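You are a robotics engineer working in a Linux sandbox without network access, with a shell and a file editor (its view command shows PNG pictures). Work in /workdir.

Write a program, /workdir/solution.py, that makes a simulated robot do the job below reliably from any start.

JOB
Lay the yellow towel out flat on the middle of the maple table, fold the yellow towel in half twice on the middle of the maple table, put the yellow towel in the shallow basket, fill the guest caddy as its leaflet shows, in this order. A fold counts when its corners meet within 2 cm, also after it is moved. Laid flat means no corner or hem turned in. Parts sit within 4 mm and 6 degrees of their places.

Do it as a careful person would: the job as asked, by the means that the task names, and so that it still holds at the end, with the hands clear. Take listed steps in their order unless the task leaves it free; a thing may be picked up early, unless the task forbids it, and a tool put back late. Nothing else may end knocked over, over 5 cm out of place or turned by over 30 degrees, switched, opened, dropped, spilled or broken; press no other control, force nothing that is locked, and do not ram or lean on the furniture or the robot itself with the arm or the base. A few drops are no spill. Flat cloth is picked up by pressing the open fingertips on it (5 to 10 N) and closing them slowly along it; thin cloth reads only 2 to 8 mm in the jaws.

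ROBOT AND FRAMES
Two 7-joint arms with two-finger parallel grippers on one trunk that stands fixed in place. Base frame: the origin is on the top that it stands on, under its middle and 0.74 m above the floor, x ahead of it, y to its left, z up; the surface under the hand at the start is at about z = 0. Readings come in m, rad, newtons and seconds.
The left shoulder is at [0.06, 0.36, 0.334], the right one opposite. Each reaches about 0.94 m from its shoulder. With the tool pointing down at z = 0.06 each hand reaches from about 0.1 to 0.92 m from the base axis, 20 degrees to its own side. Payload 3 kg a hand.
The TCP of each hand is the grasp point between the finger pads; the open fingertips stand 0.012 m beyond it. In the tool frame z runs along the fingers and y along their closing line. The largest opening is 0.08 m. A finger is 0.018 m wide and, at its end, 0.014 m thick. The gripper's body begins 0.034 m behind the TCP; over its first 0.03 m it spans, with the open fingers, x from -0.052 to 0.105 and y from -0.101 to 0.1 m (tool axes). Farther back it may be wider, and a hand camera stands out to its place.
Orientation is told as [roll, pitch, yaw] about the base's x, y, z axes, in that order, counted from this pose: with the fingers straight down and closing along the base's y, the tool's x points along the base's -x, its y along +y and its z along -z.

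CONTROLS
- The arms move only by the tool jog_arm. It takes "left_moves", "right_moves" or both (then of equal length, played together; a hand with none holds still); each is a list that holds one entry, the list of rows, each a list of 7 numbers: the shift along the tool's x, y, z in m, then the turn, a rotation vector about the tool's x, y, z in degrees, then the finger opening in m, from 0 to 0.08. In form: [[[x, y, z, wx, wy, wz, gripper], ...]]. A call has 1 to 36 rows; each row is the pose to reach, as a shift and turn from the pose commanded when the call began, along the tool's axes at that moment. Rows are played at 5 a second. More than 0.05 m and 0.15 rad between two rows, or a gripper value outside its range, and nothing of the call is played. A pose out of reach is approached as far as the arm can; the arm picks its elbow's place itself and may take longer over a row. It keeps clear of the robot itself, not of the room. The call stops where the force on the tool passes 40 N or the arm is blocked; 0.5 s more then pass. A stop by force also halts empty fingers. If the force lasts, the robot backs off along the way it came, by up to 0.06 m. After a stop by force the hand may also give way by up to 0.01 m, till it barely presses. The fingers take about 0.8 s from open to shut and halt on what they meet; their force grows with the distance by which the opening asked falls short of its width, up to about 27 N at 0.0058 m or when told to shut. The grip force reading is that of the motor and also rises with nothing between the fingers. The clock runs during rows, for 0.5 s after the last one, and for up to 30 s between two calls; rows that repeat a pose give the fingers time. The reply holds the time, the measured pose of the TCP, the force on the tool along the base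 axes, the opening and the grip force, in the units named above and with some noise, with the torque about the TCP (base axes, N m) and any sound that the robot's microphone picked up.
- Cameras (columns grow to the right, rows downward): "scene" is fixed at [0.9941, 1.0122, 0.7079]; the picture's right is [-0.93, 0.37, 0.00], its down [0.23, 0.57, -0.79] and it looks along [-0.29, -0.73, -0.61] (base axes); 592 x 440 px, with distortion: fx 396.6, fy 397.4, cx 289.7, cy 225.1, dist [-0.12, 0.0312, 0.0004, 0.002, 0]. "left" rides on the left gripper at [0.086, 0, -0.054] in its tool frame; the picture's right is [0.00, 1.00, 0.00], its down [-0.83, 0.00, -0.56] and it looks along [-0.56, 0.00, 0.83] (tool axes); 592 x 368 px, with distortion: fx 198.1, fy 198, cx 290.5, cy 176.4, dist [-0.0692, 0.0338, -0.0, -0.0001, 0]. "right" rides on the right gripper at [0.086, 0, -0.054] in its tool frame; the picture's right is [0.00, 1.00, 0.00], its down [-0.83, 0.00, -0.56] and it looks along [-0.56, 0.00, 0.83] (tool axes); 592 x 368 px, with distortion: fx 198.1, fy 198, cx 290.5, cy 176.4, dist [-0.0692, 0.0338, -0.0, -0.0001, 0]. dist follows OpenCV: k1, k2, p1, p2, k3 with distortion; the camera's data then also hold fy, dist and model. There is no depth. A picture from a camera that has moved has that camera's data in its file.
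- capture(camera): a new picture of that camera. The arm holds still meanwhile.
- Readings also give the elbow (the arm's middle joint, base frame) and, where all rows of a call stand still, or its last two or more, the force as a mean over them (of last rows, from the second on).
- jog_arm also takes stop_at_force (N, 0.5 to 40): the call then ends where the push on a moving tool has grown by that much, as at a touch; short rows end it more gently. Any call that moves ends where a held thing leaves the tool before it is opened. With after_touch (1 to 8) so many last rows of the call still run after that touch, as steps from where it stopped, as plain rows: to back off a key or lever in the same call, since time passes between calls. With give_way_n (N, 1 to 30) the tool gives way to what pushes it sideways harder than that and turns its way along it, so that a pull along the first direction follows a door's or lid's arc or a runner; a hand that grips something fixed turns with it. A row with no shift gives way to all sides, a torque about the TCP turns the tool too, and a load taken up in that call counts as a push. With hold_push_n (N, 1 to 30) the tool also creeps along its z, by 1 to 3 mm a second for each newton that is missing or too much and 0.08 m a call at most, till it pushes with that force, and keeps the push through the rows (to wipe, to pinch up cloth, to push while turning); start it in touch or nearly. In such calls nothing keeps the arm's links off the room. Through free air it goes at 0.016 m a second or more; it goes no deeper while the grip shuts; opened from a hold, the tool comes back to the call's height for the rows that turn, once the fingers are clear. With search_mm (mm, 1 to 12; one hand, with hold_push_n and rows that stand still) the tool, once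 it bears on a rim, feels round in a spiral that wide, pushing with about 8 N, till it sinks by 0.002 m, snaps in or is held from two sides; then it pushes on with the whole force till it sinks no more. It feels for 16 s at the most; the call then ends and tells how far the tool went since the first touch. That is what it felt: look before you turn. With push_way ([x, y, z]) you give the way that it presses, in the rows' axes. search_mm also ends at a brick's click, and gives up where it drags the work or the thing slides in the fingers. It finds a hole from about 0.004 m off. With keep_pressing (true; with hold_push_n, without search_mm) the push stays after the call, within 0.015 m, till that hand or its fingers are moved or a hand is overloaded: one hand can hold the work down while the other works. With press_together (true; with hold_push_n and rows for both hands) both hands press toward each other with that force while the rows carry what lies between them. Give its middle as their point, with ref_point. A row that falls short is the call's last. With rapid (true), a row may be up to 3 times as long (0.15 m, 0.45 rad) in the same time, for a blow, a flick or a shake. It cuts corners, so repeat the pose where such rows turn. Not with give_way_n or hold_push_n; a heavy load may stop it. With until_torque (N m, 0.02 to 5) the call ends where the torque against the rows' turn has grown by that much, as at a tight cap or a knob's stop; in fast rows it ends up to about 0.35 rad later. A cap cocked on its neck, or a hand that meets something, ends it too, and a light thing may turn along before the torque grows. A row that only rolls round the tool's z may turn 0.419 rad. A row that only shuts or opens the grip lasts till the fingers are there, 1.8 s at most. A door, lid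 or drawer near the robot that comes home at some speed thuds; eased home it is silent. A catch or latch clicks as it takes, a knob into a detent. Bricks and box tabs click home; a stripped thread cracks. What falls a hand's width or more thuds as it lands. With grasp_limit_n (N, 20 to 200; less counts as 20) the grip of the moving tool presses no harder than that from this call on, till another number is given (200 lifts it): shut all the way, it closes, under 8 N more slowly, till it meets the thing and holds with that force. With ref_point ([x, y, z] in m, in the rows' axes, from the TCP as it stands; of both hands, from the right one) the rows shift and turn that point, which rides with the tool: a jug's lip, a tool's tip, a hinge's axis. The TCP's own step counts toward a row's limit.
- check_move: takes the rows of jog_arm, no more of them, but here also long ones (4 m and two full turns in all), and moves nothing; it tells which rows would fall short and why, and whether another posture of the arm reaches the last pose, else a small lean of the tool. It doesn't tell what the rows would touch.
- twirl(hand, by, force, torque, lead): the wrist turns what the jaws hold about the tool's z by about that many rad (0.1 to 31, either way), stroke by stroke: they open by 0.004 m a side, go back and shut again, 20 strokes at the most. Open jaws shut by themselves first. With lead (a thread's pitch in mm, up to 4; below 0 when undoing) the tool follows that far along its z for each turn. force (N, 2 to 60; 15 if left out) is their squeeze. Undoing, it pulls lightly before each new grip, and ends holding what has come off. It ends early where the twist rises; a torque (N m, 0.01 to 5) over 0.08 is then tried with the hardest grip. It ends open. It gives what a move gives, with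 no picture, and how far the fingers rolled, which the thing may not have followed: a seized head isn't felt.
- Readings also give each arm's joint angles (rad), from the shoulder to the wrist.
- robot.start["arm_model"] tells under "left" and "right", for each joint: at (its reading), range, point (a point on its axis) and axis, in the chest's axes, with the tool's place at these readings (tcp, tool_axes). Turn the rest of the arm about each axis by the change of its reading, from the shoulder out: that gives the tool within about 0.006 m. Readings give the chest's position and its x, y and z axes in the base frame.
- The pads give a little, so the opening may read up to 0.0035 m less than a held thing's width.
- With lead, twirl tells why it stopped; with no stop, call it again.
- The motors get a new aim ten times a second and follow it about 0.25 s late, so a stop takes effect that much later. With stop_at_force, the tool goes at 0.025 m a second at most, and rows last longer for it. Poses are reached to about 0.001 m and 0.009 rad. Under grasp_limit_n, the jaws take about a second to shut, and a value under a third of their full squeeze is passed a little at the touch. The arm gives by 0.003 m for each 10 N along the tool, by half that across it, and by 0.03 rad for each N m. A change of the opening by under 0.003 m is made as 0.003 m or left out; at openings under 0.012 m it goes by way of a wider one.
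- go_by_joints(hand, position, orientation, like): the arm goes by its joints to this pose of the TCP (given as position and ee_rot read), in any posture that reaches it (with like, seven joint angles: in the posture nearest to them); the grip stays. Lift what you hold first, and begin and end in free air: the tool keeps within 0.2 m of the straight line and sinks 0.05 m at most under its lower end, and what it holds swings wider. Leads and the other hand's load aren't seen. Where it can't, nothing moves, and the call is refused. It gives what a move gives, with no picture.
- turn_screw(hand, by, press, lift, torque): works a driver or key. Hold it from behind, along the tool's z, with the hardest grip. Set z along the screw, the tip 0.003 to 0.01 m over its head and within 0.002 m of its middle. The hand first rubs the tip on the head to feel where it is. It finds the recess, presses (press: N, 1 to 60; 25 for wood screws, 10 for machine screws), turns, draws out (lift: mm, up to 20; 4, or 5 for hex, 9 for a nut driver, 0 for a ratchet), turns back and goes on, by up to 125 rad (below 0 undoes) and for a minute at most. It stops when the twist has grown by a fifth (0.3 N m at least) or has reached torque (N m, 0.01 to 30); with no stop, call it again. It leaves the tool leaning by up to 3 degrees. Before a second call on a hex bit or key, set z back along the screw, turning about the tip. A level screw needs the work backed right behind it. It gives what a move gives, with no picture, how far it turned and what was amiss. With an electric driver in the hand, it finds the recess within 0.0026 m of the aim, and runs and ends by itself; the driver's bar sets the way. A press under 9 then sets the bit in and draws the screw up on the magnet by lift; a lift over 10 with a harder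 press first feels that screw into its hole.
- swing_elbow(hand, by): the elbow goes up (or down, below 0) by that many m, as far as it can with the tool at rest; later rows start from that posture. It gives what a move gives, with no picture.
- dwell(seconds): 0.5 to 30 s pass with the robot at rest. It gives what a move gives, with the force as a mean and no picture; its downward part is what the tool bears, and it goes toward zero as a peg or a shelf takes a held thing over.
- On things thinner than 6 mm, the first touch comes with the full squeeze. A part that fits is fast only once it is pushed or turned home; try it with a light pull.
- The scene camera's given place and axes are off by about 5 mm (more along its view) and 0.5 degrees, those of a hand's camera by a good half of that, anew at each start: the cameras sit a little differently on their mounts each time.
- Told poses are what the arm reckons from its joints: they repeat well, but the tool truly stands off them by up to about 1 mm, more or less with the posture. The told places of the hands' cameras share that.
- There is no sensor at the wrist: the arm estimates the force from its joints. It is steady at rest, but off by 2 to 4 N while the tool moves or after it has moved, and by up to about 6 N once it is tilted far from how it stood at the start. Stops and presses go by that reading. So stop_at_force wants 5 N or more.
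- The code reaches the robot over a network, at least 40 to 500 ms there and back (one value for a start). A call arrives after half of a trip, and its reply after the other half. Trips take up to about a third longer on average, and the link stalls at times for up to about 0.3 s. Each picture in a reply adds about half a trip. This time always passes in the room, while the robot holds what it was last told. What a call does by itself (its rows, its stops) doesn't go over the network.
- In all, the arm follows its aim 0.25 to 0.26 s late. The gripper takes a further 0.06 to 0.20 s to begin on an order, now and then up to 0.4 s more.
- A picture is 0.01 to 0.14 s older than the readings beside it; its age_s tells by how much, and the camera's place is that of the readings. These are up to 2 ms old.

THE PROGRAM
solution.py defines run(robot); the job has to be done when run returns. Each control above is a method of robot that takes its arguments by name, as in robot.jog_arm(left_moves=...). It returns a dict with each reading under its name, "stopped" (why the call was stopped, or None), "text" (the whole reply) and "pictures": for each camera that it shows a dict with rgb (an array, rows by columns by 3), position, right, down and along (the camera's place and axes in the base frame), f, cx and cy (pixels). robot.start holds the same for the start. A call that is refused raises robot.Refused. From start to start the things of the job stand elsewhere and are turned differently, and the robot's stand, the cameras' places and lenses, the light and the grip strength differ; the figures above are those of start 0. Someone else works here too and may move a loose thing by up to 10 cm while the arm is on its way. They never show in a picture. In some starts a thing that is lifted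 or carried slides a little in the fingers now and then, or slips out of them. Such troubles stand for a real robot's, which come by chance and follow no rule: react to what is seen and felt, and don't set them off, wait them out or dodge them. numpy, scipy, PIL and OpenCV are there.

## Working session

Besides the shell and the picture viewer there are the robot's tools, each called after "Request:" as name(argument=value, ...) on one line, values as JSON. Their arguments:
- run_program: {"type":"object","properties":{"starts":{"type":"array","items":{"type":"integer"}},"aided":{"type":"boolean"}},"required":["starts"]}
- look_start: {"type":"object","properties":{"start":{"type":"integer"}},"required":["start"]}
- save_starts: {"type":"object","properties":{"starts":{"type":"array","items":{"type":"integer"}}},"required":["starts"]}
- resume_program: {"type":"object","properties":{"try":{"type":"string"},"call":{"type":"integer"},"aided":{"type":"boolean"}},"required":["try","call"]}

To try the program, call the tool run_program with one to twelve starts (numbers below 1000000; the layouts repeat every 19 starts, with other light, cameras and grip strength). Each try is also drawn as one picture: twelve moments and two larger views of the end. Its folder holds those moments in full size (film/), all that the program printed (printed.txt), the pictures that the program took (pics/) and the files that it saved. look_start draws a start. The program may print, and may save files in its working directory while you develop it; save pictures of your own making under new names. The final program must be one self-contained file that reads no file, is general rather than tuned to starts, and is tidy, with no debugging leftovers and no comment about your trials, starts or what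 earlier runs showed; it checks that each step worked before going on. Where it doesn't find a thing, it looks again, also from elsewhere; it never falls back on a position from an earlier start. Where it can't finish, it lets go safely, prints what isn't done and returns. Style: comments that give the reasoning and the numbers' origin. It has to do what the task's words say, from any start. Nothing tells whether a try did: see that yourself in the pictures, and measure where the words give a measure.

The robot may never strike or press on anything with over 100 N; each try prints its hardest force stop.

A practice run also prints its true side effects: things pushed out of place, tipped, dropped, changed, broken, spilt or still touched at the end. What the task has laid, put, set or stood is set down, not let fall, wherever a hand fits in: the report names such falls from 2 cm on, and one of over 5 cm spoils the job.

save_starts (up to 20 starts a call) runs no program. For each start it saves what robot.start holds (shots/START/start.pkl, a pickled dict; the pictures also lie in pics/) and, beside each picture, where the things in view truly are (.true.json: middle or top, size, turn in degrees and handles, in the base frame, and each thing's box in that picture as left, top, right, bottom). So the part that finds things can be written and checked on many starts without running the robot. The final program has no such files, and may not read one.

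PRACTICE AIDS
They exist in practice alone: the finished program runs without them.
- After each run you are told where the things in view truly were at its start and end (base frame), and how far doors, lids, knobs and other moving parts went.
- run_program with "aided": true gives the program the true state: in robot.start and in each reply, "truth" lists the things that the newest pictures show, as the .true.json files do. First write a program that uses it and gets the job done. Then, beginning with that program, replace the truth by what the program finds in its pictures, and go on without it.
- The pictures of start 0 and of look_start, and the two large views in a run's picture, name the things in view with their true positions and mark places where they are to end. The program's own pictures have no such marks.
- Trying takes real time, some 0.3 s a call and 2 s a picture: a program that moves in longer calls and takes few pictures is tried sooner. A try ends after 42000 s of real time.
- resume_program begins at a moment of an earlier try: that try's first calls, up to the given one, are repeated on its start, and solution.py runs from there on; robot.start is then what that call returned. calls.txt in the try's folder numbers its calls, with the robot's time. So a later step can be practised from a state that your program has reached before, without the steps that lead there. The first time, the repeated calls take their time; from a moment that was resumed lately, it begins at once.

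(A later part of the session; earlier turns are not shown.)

View /workdir/v/a.png

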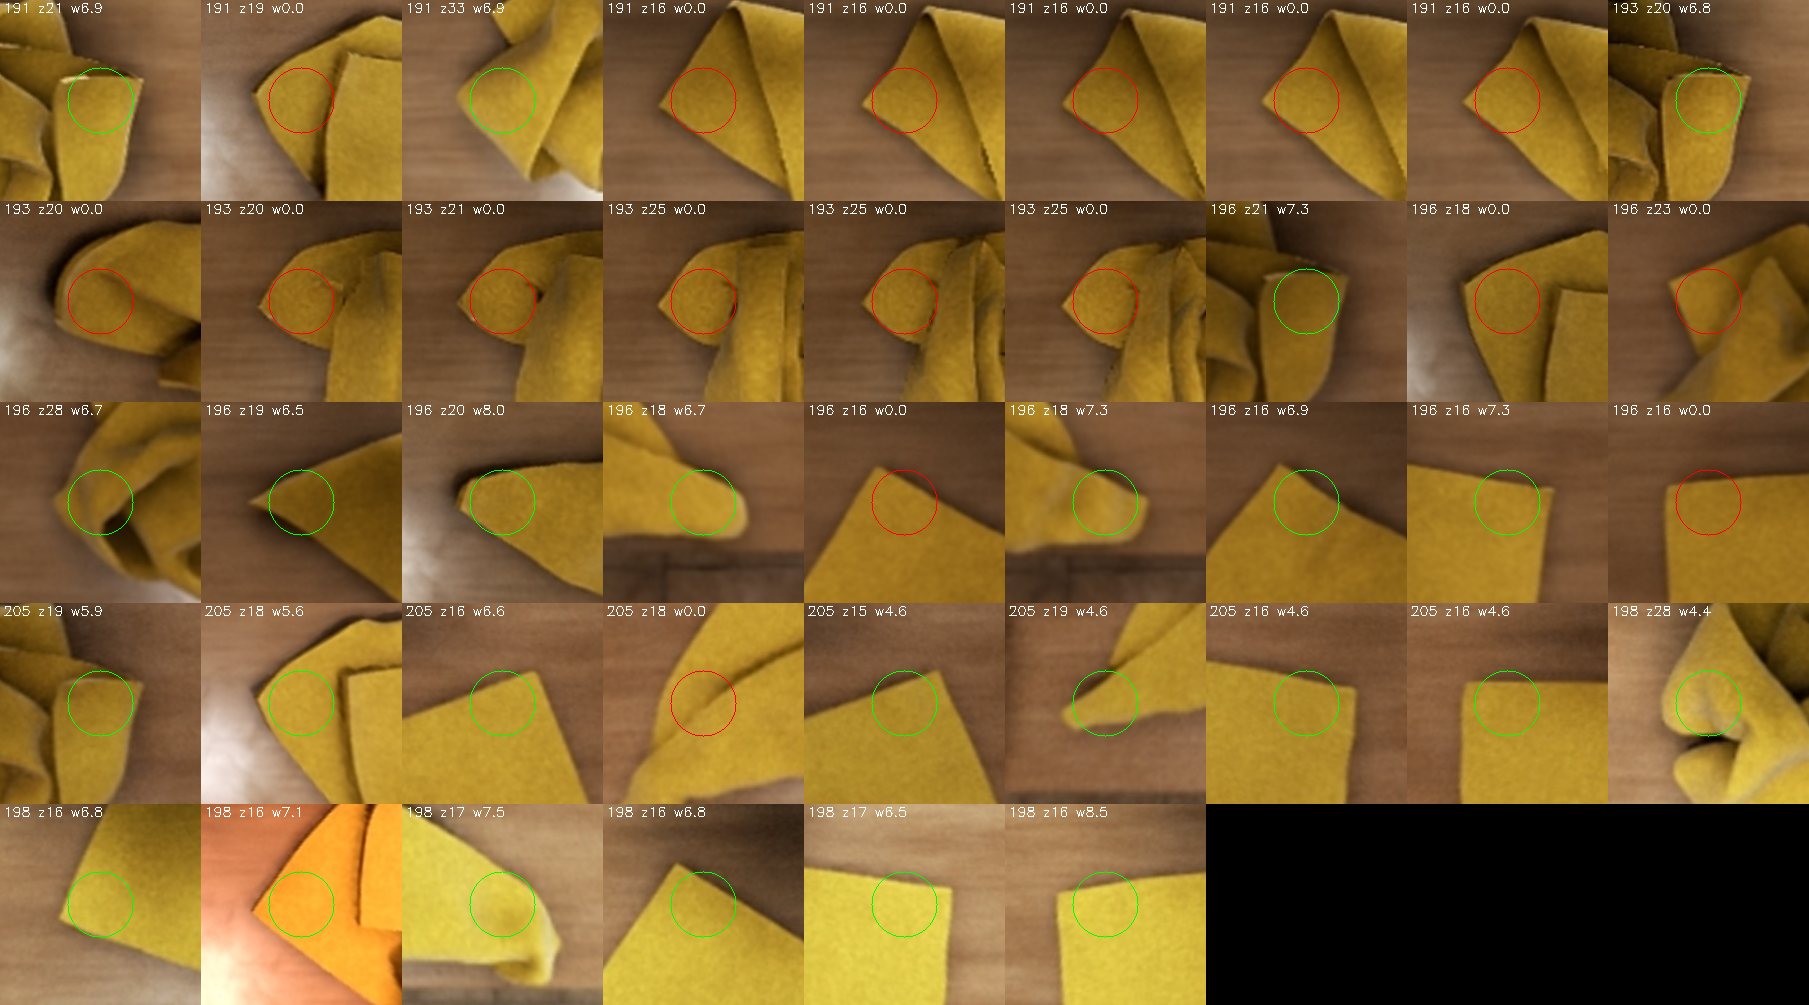

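```bash
cd /workdir; ls; ls src dev; wc -l src/*; cat src/1_core.py
```

```text
build.py
dev
pics
runs
shots
solution.py
src
start0
v
dev:
E.pkl
M.pkl
base0.py
cl0.py
col.py
d1.py
dbg.py
e1.py
e10.py
e11.py
e12.py
e13.py
e14.py
e15.py
e16.py
e17.py
e18.py
e19.py
e2.py
e20.py
e21.py
e22.py
e23.py
e24.py
e25.py
e26.py
e27.py
e3.py
e4.py
e5.py
e6.py
e7.py
e8.py
e9.py
fit0.py
fit1.py
kin0.py
lay2.py
layouts.py
m_caddy.py
m_jam.py
m_room.py
m_spread.py
mock.py
mont.py
ortho.py
ortho2.py
t1.py
t10.py
t11.py
t12.py
t13.py
t2.py
t3.py
t4.py
t5.py
t6.py
t7.py
t8.py
t9.py
util.py
v1.py
vis0.py

src:
1_core.py
2_vision.py
3_common.py
4_room.py
5_towel.py
6_caddy.py
  279 src/1_core.py
  405 src/2_vision.py
   45 src/3_common.py
  139 src/4_room.py
  273 src/5_towel.py
  210 src/6_caddy.py
 1351 total
"""Lay the towel flat, fold it twice, put it in the basket, fill the guest caddy.

Lengths are in m and angles in degrees, in the base frame: x points to the table's front
edge, y to the robot's left.  Sizes of things are known; every place comes from pictures.
"""
from collections import namedtuple
from itertools import combinations, product

import cv2
import numpy as np
from scipy import ndimage, optimize
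from scipy.spatial.transform import Rotation

HANDS = LEFT, RIGHT = "left", "right"
UP = np.array([0.0, 0.0, 1.0])
TOOL_DOWN = np.diag([-1.0, 1.0, -1.0])  # the tool's axes at roll = pitch = yaw = 0
LENS = np.array([0.086, 0.0, -0.054])  # the hand camera in the tool frame
WIDE = 0.08  # the largest opening


class Trouble(Exception):
    """A step did not work; the caller looks again and retries."""


# ------------------------------------------------------------------------------ geometry

def unit(v):
    return np.asarray(v, float) / max(np.linalg.norm(v), 1e-9)


def way(angle):
    """The level unit vector with this bearing."""
    return np.array([np.cos(np.radians(angle)), np.sin(np.radians(angle))])


def bearing(v):
    return np.degrees(np.arctan2(v[1], v[0]))


def nearest(angle, to, period=360):
    """The equivalent of an angle that lies closest to another."""
    return (angle - to + period / 2) % period - period / 2 + to


def spin(angle):
    """Rotation in the plane; points given as rows go into a thing's frame by p @ spin."""
    return np.column_stack([way(angle), way(angle + 90)])


def about(axis, angle):
    return Rotation.from_euler(axis, angle, degrees=True).as_matrix()


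def pointing(yaw, tilt=0.0, roll=0.0):
    """Tool axes: fingers down, swung by tilt towards the camera's side and by roll along
    the closing line, then turned about the vertical.  At yaw 0 the camera is on the
    robot's side."""
    return about("z", yaw) @ about("x", roll) @ about("y", tilt) @ TOOL_DOWN


def at(xy, z):
    """Points of the plane, raised to a height."""
    xy = np.asarray(xy, float)[..., :2]
    return np.concatenate([xy, np.full(xy.shape[:-1] + (1,), float(z))], axis=-1)


def circle(count):
    return way(np.arange(count) * 360 / count).T


def beyond_box(points, half):
    """Signed distance of points from a box of these half sizes round the origin."""
    over = np.abs(points) - half
    return np.linalg.norm(np.maximum(over, 0), axis=-1) + np.minimum(over.max(axis=-1), 0)


class Box(namedtuple("Box", "middle angle half")):
    """A rectangle on the table; angle is the bearing of its first axis."""

    def place(self, local):
        return self.middle + np.asarray(local) @ spin(self.angle).T

    def corners(self):
        return self.place(np.array([[1, 1], [-1, 1], [-1, -1], [1, -1]]) * self.half)

    def gap(self, points):
        return beyond_box((points - self.middle) @ spin(self.angle), self.half)


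# ------------------------------------------------------------------------------ the robot

Pose = namedtuple("Pose", "point axes grip", defaults=(None, None))  # None keeps the last


class Arm:
    """One arm's kinematics, from the model that the robot tells."""

    def __init__(self, model, chest):
        self.rest = np.array(model["at"])
        self.low, self.high = np.array(model["range"]).T
        self.points = np.array(model["point"]) + chest
        self.axes = np.array([unit(a) for a in model["axis"]])
        self.tcp = np.array(model["tcp"]) + chest
        self.tool = np.array(model["tool_axes"]).T
        self.shoulder = self.points[0]

    def forward(self, joints):
        turn, shift, points, axes = np.eye(3), np.zeros(3), [], []
        steps = Rotation.from_rotvec(self.axes * (joints - self.rest)[:, None]).as_matrix()
        for step, point, axis in zip(steps, self.points, self.axes):
            points.append(turn @ point + shift)
            axes.append(turn @ axis)
            shift = shift + turn @ (point - step @ point)
            turn = turn @ step
        return turn @ self.tcp + shift, turn @ self.tool, np.array(points), np.array(axes)

    def posture(self, point, axes):
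        """Joints for a pose with the elbow on top (third joint at 0), or None."""
        aim = bearing(point - self.shoulder)
        twist = (bearing(axes[:, 1]) - 90 - aim) * np.sign(self.axes[6, 2])
        twist = np.radians(nearest(twist, np.degrees(self.low[6] + self.high[6]) / 2))
        joints = np.array([np.radians(aim) * np.sign(self.axes[0, 2]), 0.3, 0, 1.9, 0, 1, twist])
        free = [0, 1, 3, 4, 5, 6]
        for _ in range(40):
            joints = np.clip(joints, self.low + 0.05, self.high - 0.05)
            tcp, tool, points, spindles = self.forward(joints)
            miss = np.r_[point - tcp, 0.3 * Rotation.from_matrix(axes @ tool.T).as_rotvec()]
            if np.linalg.norm(miss) < 5e-4:
                return joints
            rates = np.r_[np.cross(spindles, tcp - points).T, 0.3 * spindles.T][:, free]
            step = np.linalg.solve(rates.T @ rates + 1e-4 * np.eye(6), rates.T @ miss)
            joints[free] += np.clip(step, -0.4, 0.4)
        return None

    def stretch(self, point, axes):
        """Distance from shoulder to wrist; the straight arm has 0.719.  The wrist lies
        0.207 behind the TCP and 0.088 off the tool's axis."""
        back = point - 0.207 * axes[:, 2] - self.shoulder
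        along = back @ axes[:, 2]
        return np.hypot(along, np.linalg.norm(back - along * axes[:, 2]) - 0.088)

    def leaned(self, point, axes):
        """The axes, with the fingers swung away from the shoulder if the reach needs it."""
        hinge = unit(np.cross(point - self.shoulder, UP))
        for angle in np.radians(np.arange(0, 46, 2)):
            swung = Rotation.from_rotvec(hinge * angle).as_matrix() @ axes
            if self.stretch(point, swung) < 0.69:
                break
        return swung


class Robot:
    """The controls, spoken to in poses of the base frame."""

    def __init__(self, link):
        self.link, self.now = link, link.start
        chest = np.array(self.now["chest position"])
        self.arm = {h: Arm(self.now["arm_model"][h], chest) for h in HANDS}
        self.grip = {h: self.width(h) if self.width(h) > 0.015 else 0.0 for h in HANDS}
        self.mount = {h: np.zeros(6) for h in HANDS}  # each camera's error on its mount

    def point(self, hand):
        return np.array(self.now[hand + "_position"])

    def axes(self, hand):
        return Rotation.from_euler("xyz", self.now[hand + "_ee_rot"]).as_matrix() @ TOOL_DOWN

    def yaw(self, hand):
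        return nearest(bearing(self.axes(hand)[:, 1]) - 90, self.mid_yaw(hand, self.point(hand)))

    def width(self, hand):
        return self.now[hand + "_grip_width"]

    def force(self, hand):
        return np.array(self.now[hand + "_contact_force"])

    def reach(self, hand, point, yaw, grip=None):
        """A pose that points down as steeply as the reach allows."""
        point = np.array(point, float)
        return Pose(point, self.arm[hand].leaned(point, pointing(yaw)), grip)

    def look(self, hand):
        reply = self.link.capture(camera=hand)
        return Picture(reply["pictures"][hand], self.mount[hand])

    def call(self, control, **arguments):
        try:
            self.now = getattr(self.link, control)(**arguments)
        except self.link.Refused as refusal:
            raise Trouble(f"{control} was refused: {refusal}") from None
        return self.now["stopped"]

    def play(self, paths, **options):
        """Plays poses row by row and returns why the call stopped, if it did.  A call
        without options is meant to arrive, so there a stop is trouble."""
        for first in range(0, len(next(iter(paths.values()))), 36):
            part = {h: path[first:first + 36] for h, path in paths.items()}
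            rows = {}
            for hand, poses in part.items():
                origin, back = self.point(hand), self.axes(hand).T
                rows[hand + "_moves"] = [[np.r_[
                    back @ (p.point - origin),
                    Rotation.from_matrix(back @ p.axes).as_rotvec(degrees=True),
                    np.clip(p.grip, 0, WIDE)].tolist() for p in poses]]
                self.grip[hand] = poses[-1].grip
            stopped = self.call("jog_arm", **rows, **options)
            short = max(np.linalg.norm(self.point(h) - p[-1].point) for h, p in part.items())
            if not options and (stopped or short > 0.015):
                note(self.now['text'][:300].split('time:')[0])  #DBG
                raise Trouble(stopped or f"a hand fell {short * 1000:.0f} mm short")
            if stopped:
                return stopped
        return None

    def move(self, ways, step=0.045, rest=0, **options):
        """Takes the hands through their waypoints together, by at most step and 0.14 rad
        a row (0.4 rad when only rolling), and then stands still for rest rows."""
        paths = {h: [Pose(self.point(h), self.axes(h), self.grip[h])] for h in ways}
        for goals in zip(*ways.values()):
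            legs, count = {}, 1
            for hand, goal in zip(ways, goals):
                old = paths[hand][-1]
                new = Pose(*(o if g is None else np.asarray(g, float) for o, g in zip(old, goal)))
                turn = Rotation.from_matrix(old.axes.T @ new.axes).as_rotvec()
                shift = np.linalg.norm(new.point - old.point)
                rolls = shift < 1e-6 and np.linalg.norm(turn[:2]) < 1e-6
                count = max(count, shift / step, np.linalg.norm(turn) / (0.4 if rolls else 0.14))
                legs[hand] = old, new, turn
            for t in np.linspace(0, 1, int(np.ceil(count)) + 1)[1:]:
                for hand, (old, new, turn) in legs.items():
                    paths[hand].append(Pose(old.point + t * (new.point - old.point),
                                            old.axes @ Rotation.from_rotvec(t * turn).as_matrix(),
                                            old.grip + t * (new.grip - old.grip)))
        return self.play({h: p[1:] + p[-1:] * rest for h, p in paths.items()}, **options)

    def go(self, hand, *poses, **options):
        return self.move({hand: poses}, **options)

    def travel(self, goals):
        """A move through free air.  Rows turn the short way round, so a long turn of the
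        wrist starts with a plain roll.  They also let the elbow wander, so an arm whose
        elbow has sunk goes by its joints."""
        rows = {}
        for hand, goal in goals.items():
            joints = np.array(self.now[hand + "_joint angles"])
            posture = self.arm[hand].posture(goal.point, goal.axes)
            if posture is None:
                raise Trouble(f"the {hand} hand cannot reach {np.round(goal.point, 2)}")
            roll = np.degrees(posture[6] - joints[6]) * (1 if hand == RIGHT else -1)
            if abs(joints[2]) > 0.7 and self.point(hand)[2] > 0.2 and goal.point[2] > 0.2:
                angles = Rotation.from_matrix(goal.axes @ TOOL_DOWN).as_euler("xyz")
                stopped = self.call("go_by_joints", hand=hand, position=goal.point.tolist(),
                                    orientation=angles.tolist(), like=posture.tolist())
                if stopped:
                    raise Trouble(stopped)
            elif abs(roll) > 75:
                self.go(hand, *(Pose(None, self.axes(hand) @ about("z", roll * k)) for k in (0.4, 0.8)))
            rows[hand] = [goal]
        self.move(rows)

    def mid_yaw(self, hand, xy):
        """The middle of the wrist's range of 328 degrees: 45 inwards of the arm's bearing."""
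        return bearing(xy[:2] - self.arm[hand].shoulder[:2]) + (45 if hand == RIGHT else -45)

    def yaws(self, hand, xy):
        return 10 * (round(self.mid_yaw(hand, xy) / 10) + np.arange(-14, 15))

    def yaw_near(self, hand, xy, yaw, wish):
        """Of the two yaws with this closing line, the one nearer to wish that the wrist allows."""
        centre = self.mid_yaw(hand, xy)
        options = nearest(yaw, centre), nearest(yaw + 180, centre)
        return min(options, key=lambda y: (abs(y - centre) > 150, abs(y - wish)))


def overhead(xy, height, yaw=0.0, tilt=15.0, grip=WIDE):
    """The pose that puts a hand's camera at this place."""
    axes = pointing(yaw, tilt)
    return Pose(at(xy, height) - axes @ LENS, axes, grip)
```

```bash
cd /workdir; cat src/3_common.py src/4_room.py
```

```text
# ------------------------------------------------------------------------------ looking round

def other(hand):
    return LEFT if hand == RIGHT else RIGHT


def parked(hand):
    """A pose on the hand's own side, above everything and out of the other's way."""
    return Pose(np.array([0.42, 0.52 if hand == LEFT else -0.52, 0.33]), pointing(0))


def hand_underside(opening):
    """Points of the faces of the hand that come down on things, in the tool frame."""
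    jaw = opening / 2
    faces = [(-0.02, 0.02, 0, 0.102, 0.034), (-0.03, 0.03, 0, 0.102, 0.08),  # body
             (-0.053, -0.03, 0, 0.018, 0.043), (0.075, 0.11, 0, 0.02, 0.048),  # plug, camera
             (0.03, 0.075, 0, 0.02, 0.062),  # the camera's stalk
             (-0.01, 0.01, jaw, jaw + 0.014, -0.012), (-0.01, 0.01, jaw, jaw + 0.026, 0.012)]
    half = np.array([(x, y, -height) for x0, x1, y0, y1, height in faces
                     for x in np.linspace(x0, x1, 4) for y in np.linspace(y0, y1, 2 + int((y1 - y0) / 0.01))])
    return np.vstack([half, half * [1, -1, 1]])


def search(robot, hand, finder, name, xy, height, tilt=15):
    """Looks for a thing from above a place, and then from places round it."""
    for shift, yaw in ((0, 0), 0), ((0.05, -0.13), 20), ((0.05, 0.13), -20), ((-0.08, 0), 0):
        robot.travel({hand: overhead(np.add(xy, shift), height, yaw, tilt, None)})
        found = finder(robot.look(hand))
        if found is not None:
            return found
    raise Trouble(f"the {name} is not to be seen")


def persist(step, recover, tries=3):
    """Runs a step until it works, making the robot safe after each failure."""
    for left in reversed(range(tries)):
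        try:
            return step()
        except Trouble as trouble:
            print(f"Trouble: {trouble}.")
            note(f"Trouble: {trouble}.")  #DBG
            recover()
            if not left:
                raise

# ------------------------------------------------------------------------------ making room

# A wall that the fingers straddle to slide a thing: its middle and the hand's yaw in the
# thing's frame, the TCP's height and the wall's thickness.
Handle = namedtuple("Handle", "xy yaw z thickness")
BASKET_HANDLES = [Handle(np.array([x, y]), 0, 0.038, 0.013)
                  for x in (0, -0.05, 0.05) for y in (-0.1115, 0.1115)]
CADDY_HANDLE = Handle(np.array([-0.0045, -0.027]), 90, 0.02, 0.029)  # between dish and cup
STRADDLE = 0.046


def between(start, goal, bulge=(0, 0, 0)):
    """A smooth way from one pose of a thing to another; halfway it is off by bulge."""
    t = np.linspace(0, 1, 17)[:, None]
    ends = [np.r_[box.middle, box.angle] for box in (start, goal)]
    states = ends[0] + t * (ends[1] - ends[0]) + 4 * t * (1 - t) * np.array(bulge)
    return [Box(state[:2], state[2], start.half) for state in states]


def slide(robot, path, handle):
    """The left hand slides a thing along the table.  It is never lifted, so it cannot fall."""
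    half = path[len(path) // 2]
    yaw = nearest(half.angle + handle.yaw, robot.mid_yaw(LEFT, half.place(handle.xy)), 180) - half.angle
    poses = [Pose(at(box.place(handle.xy), handle.z), pointing(box.angle + yaw)) for box in path]
    robot.travel({LEFT: Pose(at(poses[0].point, 0.16), poses[0].axes, STRADDLE)})
    robot.go(LEFT, Pose(poses[0].point + UP * 0.03), step=0.03)
    try:
        if robot.go(LEFT, poses[0], step=0.005, stop_at_force=10):
            raise Trouble("a finger landed on the wall that it should straddle")
        robot.go(LEFT, Pose(None, None, 0.0), rest=3)
        note('slide grip', robot.width(LEFT), robot.force(LEFT))  #DBG
        if abs(robot.width(LEFT) - handle.thickness) > 0.007:
            raise Trouble("the fingers missed the wall")
        robot.go(LEFT, *poses[1:], step=0.025)
        note('slid', robot.width(LEFT), robot.force(LEFT))  #DBG
    finally:
        robot.go(LEFT, Pose(None, None, STRADDLE), rest=2)
        robot.go(LEFT, Pose(at(robot.point(LEFT), 0.16)))


class Room:
    """Where things stand.  The gap between basket and caddy is narrower than the towel is
    long, so the basket is slid back for a while, and the caddy aside if need be."""

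    def __init__(self, robot):
        self.robot = robot
        robot.travel({RIGHT: parked(RIGHT)})
        heap = search(robot, LEFT, find_outline, "towel", (0.48, 0.2), 0.45)
        self.y_mid = (heap[:, 1].min() + heap[:, 1].max()) / 2 - 0.01  # it was dropped in the middle
        self.basket = self.basket_home = self.see_basket((0.51, self.y_mid + 0.26))
        self.edge = find_front_edge(robot.look(LEFT)) + 0.004  # the bevel makes it read short
        robot.travel({LEFT: overhead((0.43, self.y_mid + 0.42), 0.42, 0, 24)})
        base = robot.arm[LEFT].shoulder[:2] + 0.09 * circle(24)
        self.fixed = np.vstack([find_tub(robot.look(LEFT)), base])
        self.tray = search(robot, RIGHT, find_tray, "tray", (0.48, self.y_mid - 0.32), 0.42)
        self.caddy = self.caddy_home = self.see_caddy()
        note('room', self.y_mid, self.edge, self.basket[:2], self.tray[:2], self.caddy[:2], self.fixed[:-24].min(0), self.fixed[:-24].max(0))  #DBG

    def see_basket(self, xy):
        return search(self.robot, LEFT, find_basket, "basket", (max(xy[0] - 0.03, 0.36), xy[1]), 0.45, 22 if xy[0] < 0.4 else 15)

    def see_caddy(self):
        return search(self.robot, RIGHT, lambda picture: find_caddy(picture, RECESSED), "caddy",
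                      (0.5, self.y_mid - 0.32), 0.42)

    def parking_places(self):
        """Poses of the basket across the back of the table, turned either way, the one
        farthest back first."""
        boxes = [Box(np.array([x, self.y_mid + dy]), 90.0, self.basket.half)
                 for x in np.arange(0.221, 0.4, 0.005) for dy in np.arange(0.34, 0.19, -0.02)]
        box = next((box for box in boxes if box.gap(self.fixed).min() > 0.012), None)
        if box is None:
            raise Trouble("there is no place for the basket to wait")
        return [box._replace(angle=nearest(90, self.basket.angle + turn, 180)) for turn in (-90, 90)]

    def plan(self, goals, cloth):
        """The way and the handle that keep basket and fingers clearest of fixed things and,
        counting less, of the cloth.  Close to its base the arm would fold up."""
        shoulder, options = self.robot.arm[LEFT].shoulder[:2], []
        bulges = product(np.arange(-0.09, 0.1, 0.03), np.arange(-0.06, 0.07, 0.03), range(-40, 41, 20))
        for goal, bulge in product(goals, bulges):
            path = between(self.basket, goal, bulge)
            hard, soft = (np.minimum([box.gap(points).min() for box in path], 0.015) for points in (self.fixed, cloth))
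            merit = 3 * hard.min() + hard.mean() + soft.mean() - np.abs(bulge) @ [0.01, 0.01, 2e-5]
            options.append((merit, path))
        choices = []
        for (merit, path), handle in product(sorted(options, key=lambda o: -o[0])[:120], BASKET_HANDLES):
            spots = np.array([box.place(handle.xy) for box in path])
            outer = [box.place(handle.xy * [1, 1.25]) for box in (path[0], path[-1])]
            finger = min(np.linalg.norm(np.vstack([self.fixed, cloth]) - spot, axis=1).min() for spot in outer)
            folded = max(0.34 - np.linalg.norm(spots - shoulder, axis=1).min(), 0)
            choices.append((merit + min(finger, 0.03) - folded - 0.05 * abs(handle.xy[0]), path, handle))
        return max(choices, key=lambda c: c[0])[1:]

    def shift_basket(self, goals, cloth):
        """Slides the basket to one of these poses and looks whether it is there."""
        def step():
            seen = self.see_basket(self.basket.middle)
            self.basket = seen._replace(angle=nearest(seen.angle, self.basket.angle, 180))
            path, handle = self.plan(goals, cloth)
            note('plan', path[0][:2], path[8][:2], path[-1][:2], handle.xy)  #DBG
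            slide(self.robot, path, handle)
            seen = self.see_basket(path[-1].middle)
            self.basket = seen._replace(angle=nearest(seen.angle, path[-1].angle, 180))
            note('basket now', self.basket[:2], self.robot.now['time'])  #DBG
            if np.linalg.norm(self.basket.corners() - path[-1].corners(), axis=1).max() > 0.03:
                raise Trouble("the basket did not arrive")
        persist(step, lambda: None)

    def shift_caddy(self, goal):
        def step():
            self.caddy = self.see_caddy()
            self.robot.travel({RIGHT: parked(RIGHT)})
            turned = goal._replace(angle=nearest(goal.angle, self.caddy.angle))
            slide(self.robot, between(self.caddy, turned)[::4], CADDY_HANDLE)
            self.robot.travel({LEFT: parked(LEFT)})
            self.caddy = self.see_caddy()
            note('caddy now', self.caddy[:2], goal[:2])  #DBG
            if np.linalg.norm(self.caddy.corners() - goal.corners(), axis=1).max() > 0.02:
                raise Trouble("the caddy did not arrive")
        persist(step, lambda: None)

    def clear(self):
        """Makes room for the towel.  The right hand works no farther left than y = 0.16,
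        so the caddy has to end well short of that."""
        heap = search(self.robot, LEFT, find_outline, "towel", (0.52, self.y_mid), 0.4)
        self.shift_basket(self.parking_places(), heap[::5])
        reach = self.caddy.corners()[:, 1].max()
        if reach > 0.085:
            self.shift_caddy(self.caddy._replace(middle=self.caddy.middle - [0, reach - 0.05]))

    def clearance(self, points):
        """How far these points stay from the table, the basket, the caddy, the tray and the
        bottles in its back row."""
        back = self.tray.middle - 0.039 * way(nearest(self.tray.angle + 90, 0, 180))
        things = ((self.basket, BASKET_RIM), (self.caddy, CADDY_TOP), (self.tray, 0.026),
                  (Box(back, self.tray.angle, np.array([0.095, 0.017])), 0.084))
        return min(np.maximum(box.gap(points[:, :2]), points[:, 2] - top).min() for box, top in things)
```

```bash
cd /workdir; cat src/5_towel.py
```

```text
# ------------------------------------------------------------------------------ the towel

# A pinch: the jaws' opening, the TCP's height with the fingertips on the cloth, the push.
Pinch = namedtuple("Pinch", "opening z push")
CORNER, ONE_LAYER, TWO_LAYERS = Pinch(0.046, 0.018, 8), Pinch(0.05, 0.018, 8), Pinch(0.056, 0.023, 9)
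SCOOP = Pinch(0.07, 0.028, 9)
PULL = {LEFT: -90, RIGHT: 90}  # the bearing of the cloth from each hand when both hold it


def pinch_spot(outline, tip, closing):
    """The place nearest to a tip at which both fingertips stand on the cloth."""
    spots = tip + Sheet(np.zeros(2), (0.06, 0.06), 0.003).xy.reshape(-1, 2)
    spots = spots[depth_in(outline, spots) > 0.002]
    jaw = way(closing) * CORNER.opening / 2
    lack = sum(np.maximum(need - depth_in(outline, spots + shift), 0) ** 2
               for shift, need in ((-jaw, 0.008), (0, 0.016), (jaw, 0.008)))
    return spots[np.argmin(np.linalg.norm(spots - tip, axis=1) + lack / 0.002)]


def back_to_back(middle, z, span, angle=90, roll=0, lean=10, grip=None):
    """Poses of both hands, the left at this bearing from the right.  They lean apart so that
    their bodies have room; roll swings the fingers towards the table's front edge."""
    half = way(angle) * span / 2
    return {RIGHT: Pose(at(middle - half, z), pointing(angle, -lean, -roll), grip),
            LEFT: Pose(at(middle + half, z), pointing(angle - 180, -lean, roll), grip)}


class Towel:
    """Spreads, folds and stows the towel."""

    def __init__(self, robot, room):
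        self.robot, self.room = robot, room
        tray, caddy = (box.corners()[:, 1].max() for box in (room.tray, room.caddy))
        # Lying flat it keeps 2 cm from the front edge, and as far from tray and caddy as the
        # right arm's reach to its middle allows.
        self.middle = np.array([room.edge - 0.157, min(max(tray + 0.26, caddy + 0.245), 0.32)])
        self.y_wide = max(self.middle[1], caddy + 0.265)  # for its diagonal
        # The right hand's y in the folds; the basket's own place stays free.
        self.y_fold = min(max(tray + 0.12, caddy + 0.06), 0.155,
                          room.basket_home.corners()[:, 1].min() - 0.22)
        self.y_fold = max(self.y_fold, caddy + 0.04)
        note('towel plan', self.middle, self.y_wide, self.y_fold)  #DBG

    # ---- hands

    def together(self, steps, **options):
        return self.robot.move({hand: [step[hand] for step in steps] for hand in steps[0]}, **options)

    def holds(self, hand):
        return self.robot.grip[hand] == 0 and self.robot.width(hand) > 0.002

    def aside(self):
        """The right hand's place while the left one works."""
        return Pose(np.array([0.52, self.middle[1] - 0.45, 0.3]), pointing(30), CORNER.opening)

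    def pinch(self, poses, kind):
        """Presses the open fingertips on the cloth and closes them along it."""
        robot = self.robot
        for hand, pose in poses.items():
            robot.travel({hand: Pose(pose.point + UP * 0.1, pose.axes, kind.opening)})
        self.together([{hand: Pose(pose.point + UP * 0.02) for hand, pose in poses.items()}], step=0.03)
        self.together([poses], step=0.005, stop_at_force=12)
        opening, wait = kind.opening, 4
        for _ in range(4):  # cloth that slips under the fingers stops the call; they close on
            grips = [opening] * wait + list(np.linspace(opening, 0, 2 + int(opening / 0.007))[1:])
            if not robot.play({h: [Pose(robot.point(h), robot.axes(h), grip) for grip in grips] for h in poses},
                              hold_push_n=kind.push):
                break
            opening, wait = max(map(robot.width, poses)), 0
        note(' pinched', *[np.r_[robot.point(h), robot.width(h)] * 1000 for h in poses])  #DBG
        if not all(map(self.holds, poses)):
            raise Trouble("a pinch came up empty")

    def lift(self, hands, by):
        self.together([{hand: Pose(self.robot.point(hand) + UP * by) for hand in hands}], step=0.03)

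    def let_go(self, hands):
        self.together([{hand: Pose(None, None, CORNER.opening) for hand in hands}], rest=1)
        self.lift(hands, 0.09)

    def set_down(self):
        """After a mishap: what the hands still hold is brought down over the free space."""
        robot = self.robot
        empty = [hand for hand in HANDS if not self.holds(hand) or robot.point(hand)[2] < 0.05]
        if empty:
            self.together([{h: Pose(None, None, CORNER.opening) for h in empty}], rest=1)
            self.together([{h: Pose(at(robot.point(h), max(robot.point(h)[2], 0.25))) for h in empty}])
            robot.travel({h: parked(h) for h in empty})
        full = [hand for hand in HANDS if hand not in empty]
        if full:
            shift = self.middle - np.mean([robot.point(hand)[:2] for hand in full], axis=0)
            self.together([{h: robot.reach(h, at(robot.point(h)[:2] + shift + [x, 0], z), robot.yaw(h)) for h in full}
                           for x, z in ((0.05, 0.3), (-0.03, 0.06))], step=0.03)
            self.let_go(full)

    def look(self, z=0.005, yaw=0):
        """A picture of the whole work space and the towel's outline in it."""
        def finder(picture):
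            outline = find_outline(picture, z)
            return None if outline is None else (picture, outline)
        robot = self.robot
        robot.travel({RIGHT: self.aside(), LEFT: overhead(self.middle - 0.03 * way(yaw), 0.38, yaw, 15, None)})
        seen = finder(robot.look(LEFT)) or search(robot, LEFT, finder, "towel", self.middle - [0.1, 0], 0.5)
        report(robot, 'look', seen[1])  #DBG
        return seen

    # ---- spreading

    def corner_grip(self, hand, outline, tip, inward, both):
        """A pose for pinching a tip, and the hand's yaw once it pulls against the other.  The
        fingers close along that pull if they can, for a pleat across it holds best; they may
        lean about their closing line only, or one of them would miss the cloth."""
        robot, options = self.robot, []
        for skew in 0, 30, -30, 60, -60, 90:
            xy = pinch_spot(outline, tip, bearing(inward) + skew)
            centre, later = robot.mid_yaw(hand, xy), robot.mid_yaw(hand, self.middle - 0.18 * way(PULL[hand]))
            for side, tilt in product((-90, 90), (0, -10, 10, -20, 20)):
                yaw = nearest(bearing(inward) + skew + side, centre)
                held = nearest(yaw + PULL[hand] - bearing(inward), later)
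                pose = Pose(at(xy, CORNER.z), pointing(yaw, tilt))
                body = pose.point + hand_underside(CORNER.opening) @ pose.axes.T
                if (max(abs(yaw - centre), abs(held - later)) < 148 and (abs(held - yaw) < 150 or not both)
                        and robot.arm[hand].stretch(*pose[:2]) < 0.695 and self.room.clearance(body) > 0.004):
                    options.append((abs(skew) + abs(tilt) + 0.08 * abs(held), pose, held))
            if options:
                return min(options, key=lambda option: option[0])[1:]
        return None

    def hang(self, outline, tips):
        """The left hand takes the first of these tips that it can and lets the towel hang.
        Returns how long it hangs, seen from the side by the right hand."""
        robot = self.robot
        grips = (self.corner_grip(LEFT, outline, tip.xy, sum(tip.sides), False) for tip in tips)
        pose, yaw = next(filter(None, grips), (None, None))
        if pose is None:
            raise Trouble("no tip of the towel is within reach")
        self.pinch({LEFT: pose}, CORNER)
        self.lift([LEFT], 0.15)
        top = at(self.middle - [0.03, 0.2], 0.57)
        robot.travel({LEFT: robot.reach(LEFT, top, yaw), RIGHT: overhead(top[:2] - [0, 0.33], 0.3, 90, -35, None)})
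        robot.call("dwell", seconds=0.5)
        picture = robot.look(RIGHT)
        mask = towel_mask(picture)
        if mask is None or not self.holds(LEFT):
            raise Trouble("the towel does not hang from the hand")
        rays = picture.rays(np.argwhere(mask)[:, ::-1])
        heights = picture.eye[2] + rays[:, 2] * (top[1] - picture.eye[1]) / np.maximum(rays[:, 1], 0.1)
        return float(np.clip(top[2] - np.percentile(heights, 0.1), 0.28, 0.52)), yaw

    def trail(self, length, yaw):
        """Draws the hanging towel to the left, its lowest tip trailing on the table, and
        returns the outline with its tips, the trailing one first."""
        robot, (x, y) = self.robot, self.middle
        path = (x - 0.03, y - 0.2, length + 0.035), (x - 0.02, y + 0.08, length - 0.1), (x - 0.02, y + 0.2, max(length - 0.22, 0.08))
        views = Pose(None), robot.reach(RIGHT, (x - 0.01, y - 0.3, 0.25), 45), robot.reach(RIGHT, (x - 0.01, y - 0.13, 0.23), 30)
        robot.move({LEFT: [robot.reach(LEFT, point, yaw) for point in path], RIGHT: views}, step=0.04)
        outline = find_outline(robot.look(RIGHT))
        if outline is None:
            raise Trouble("the trailing towel is not to be seen")
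        return outline

    def trailing_tips(self, outline):
        end = outline[np.argmin(outline[:, 1])]
        tips = sorted(find_tips(outline), key=lambda tip: tip.xy[1] + 0.006 * tip.flaw)
        return [tip for tip in tips if tip.xy[1] < end[1] + 0.03] + [Tip(end, [way(45), way(135)], 9)]

    def abreast(self, yaws, y, span, path):
        """Poses of two hands that hold the towel by an edge along y, for each (x, z)."""
        return [{hand: self.robot.reach(hand, (x, y - way(PULL[hand])[1] * span / 2, z), yaws[hand])
                 for hand in HANDS} for x, z in path]

    def stretch(self, yaws, y, slack, most):
        """Holds the towel up and draws the hands apart until it is taut; returns the span."""
        self.together(self.abreast(yaws, y, slack, [(0.5, 0.32)]))
        self.together(self.abreast(yaws, y, most, [(0.5, 0.32)]), step=0.01, stop_at_force=5)
        span = np.linalg.norm(self.robot.point(LEFT) - self.robot.point(RIGHT))
        note(' taut', slack, span, most, *map(self.robot.width, HANDS))  #DBG
        if not all(map(self.holds, HANDS)):
            raise Trouble("the towel slid out of the fingers")
        return span

    def lay_diagonal(self, outline):
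        """Whatever point the towel hangs by, a corner is lowest; hanging by a corner, the
        opposite one is.  Stretched between these two and laid down, it shows the other two
        corners as two flaps."""
        robot, x = self.robot, self.room.edge
        tips = sorted(find_tips(outline), key=lambda tip: tip.flaw)
        for _ in range(5):
            length, yaw = self.hang(outline, tips)
            outline = self.trail(length, yaw)
            tips = self.trailing_tips(outline)
            report(robot, 'trailed L=%.3f' % length, outline)  #DBG
            grip = self.corner_grip(RIGHT, outline, tips[0].xy, sum(tips[0].sides), True)
            if length > 0.44 and grip:  # the diagonal is 0.497, less what the pinch takes
                break
            robot.move({LEFT: [robot.reach(LEFT, at(self.middle + [-0.02, 0.18], 0.07), yaw)], RIGHT: [self.aside()]})
            self.let_go([LEFT])
            _, outline = self.look()
            tips = self.trailing_tips(outline)
        else:
            raise Trouble("no corner of the towel was caught")
        self.pinch({RIGHT: grip[0]}, CORNER)
        self.lift([RIGHT], 0.12)
        yaws = {LEFT: yaw, RIGHT: grip[1]}
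        span = self.stretch(yaws, self.y_wide, length - 0.09, length) - 0.025
        self.together(self.abreast(yaws, self.y_wide, span, [(x - 0.3, 0.26), (x - 0.2, 0.18), (x - 0.09, 0.08), (x - 0.05, 0.03)]),
                      step=0.035)
        self.let_go(HANDS)

    def long_hem(self, picture, outline):
        """Grips for the two ends of a long hem that nothing lies on, or None."""
        hems = []
        for tip, side in product(find_tips(outline), (0, 1)):
            if tip.flaw < 1.3:
                points, clear = trace_hem(picture, tip, side)
                length = np.linalg.norm(points[-1] - points[0])
                if length > 0.3 and clear > 0.85:
                    ends = min(t.flaw + 40 * np.linalg.norm(t.xy - points[-1]) for t in find_tips(outline))
                    hems.append((tip.flaw + min(ends, 3) + 20 * abs(length - 0.405) - 10 * clear + 2 * points[:, 0].mean(), points))
        for cost, points in sorted(hems, key=lambda hem: hem[0]):
            right, left = points[[0, -1]] if points[0, 1] < points[-1, 1] else points[[-1, 0]]
            grips = {LEFT: self.corner_grip(LEFT, outline, left, right - left, True),
                     RIGHT: self.corner_grip(RIGHT, outline, right, left - right, True)}
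            note(' hem', cost, right, left, bool(grips[LEFT]), bool(grips[RIGHT]))  #DBG
            if all(grips.values()):
                return grips
        return None

    def lay_by_hem(self, grips, nearly_flat):
        """Lifts the towel by a long hem, so that it falls open, and lays it down.  The hem
        that was not held comes out straight, so a first lay leaves that one on the near side
        for the last lay, which draws the towel in over the table's edge."""
        x, y = self.room.edge, self.middle[1]
        self.pinch({hand: grip[0] for hand, grip in grips.items()}, CORNER)
        span = np.linalg.norm(self.robot.point(LEFT) - self.robot.point(RIGHT))
        self.lift(HANDS, 0.1)
        yaws = {hand: grip[1] for hand, grip in grips.items()}
        span = self.stretch(yaws, y, min(span - 0.04, 0.32), 0.39) - 0.012
        if nearly_flat:
            self.together(self.abreast(yaws, y, span, [(x + 0.015, 0.31)]), rest=2)
            near = self.middle[0] - TOWEL_HALF[1] + 0.015
            path = [(x + 0.005, 0.22), (near + 0.04, 0.045), (near, 0.022)]
        else:
            path = [(x - 0.32, 0.3), (x - 0.29, 0.26), (x - 0.06, 0.04), (x - 0.03, 0.025)]
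        self.together(self.abreast(yaws, y, span, path), step=0.03)
        self.let_go(HANDS)

    def lies_flat(self, outline):
        box, flaw = fit_cloth(outline)
        return (share_open(outline) > 0.93 and flaw < 0.018 and (box.half > TOWEL_HALF - [0.011, 0.006]).all()
                and abs(box.angle - 90) < 10 and np.linalg.norm(box.middle - self.middle) < 0.035)

    def spread(self):
        """Looks and acts until the towel lies flat in its place."""
        before = 0.0  # how open it lay before the last lay by a hem
        for _ in range(6):
            try:
                picture, outline = self.look()
                if self.lies_flat(outline):
                    return
                share = share_open(outline)
                grips = (share > 0.8 or share > before + 0.08) and self.long_hem(picture, outline)
                if grips:
                    self.lay_by_hem(grips, share > 0.72)
                else:
                    self.lay_diagonal(outline)
                before = share if grips else 0.0
            except Trouble as trouble:
                print(f"Trouble: {trouble}.")
                note(f"Trouble: {trouble}.")  #DBG
                self.set_down()
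        raise Trouble("the towel would not lie flat")
```

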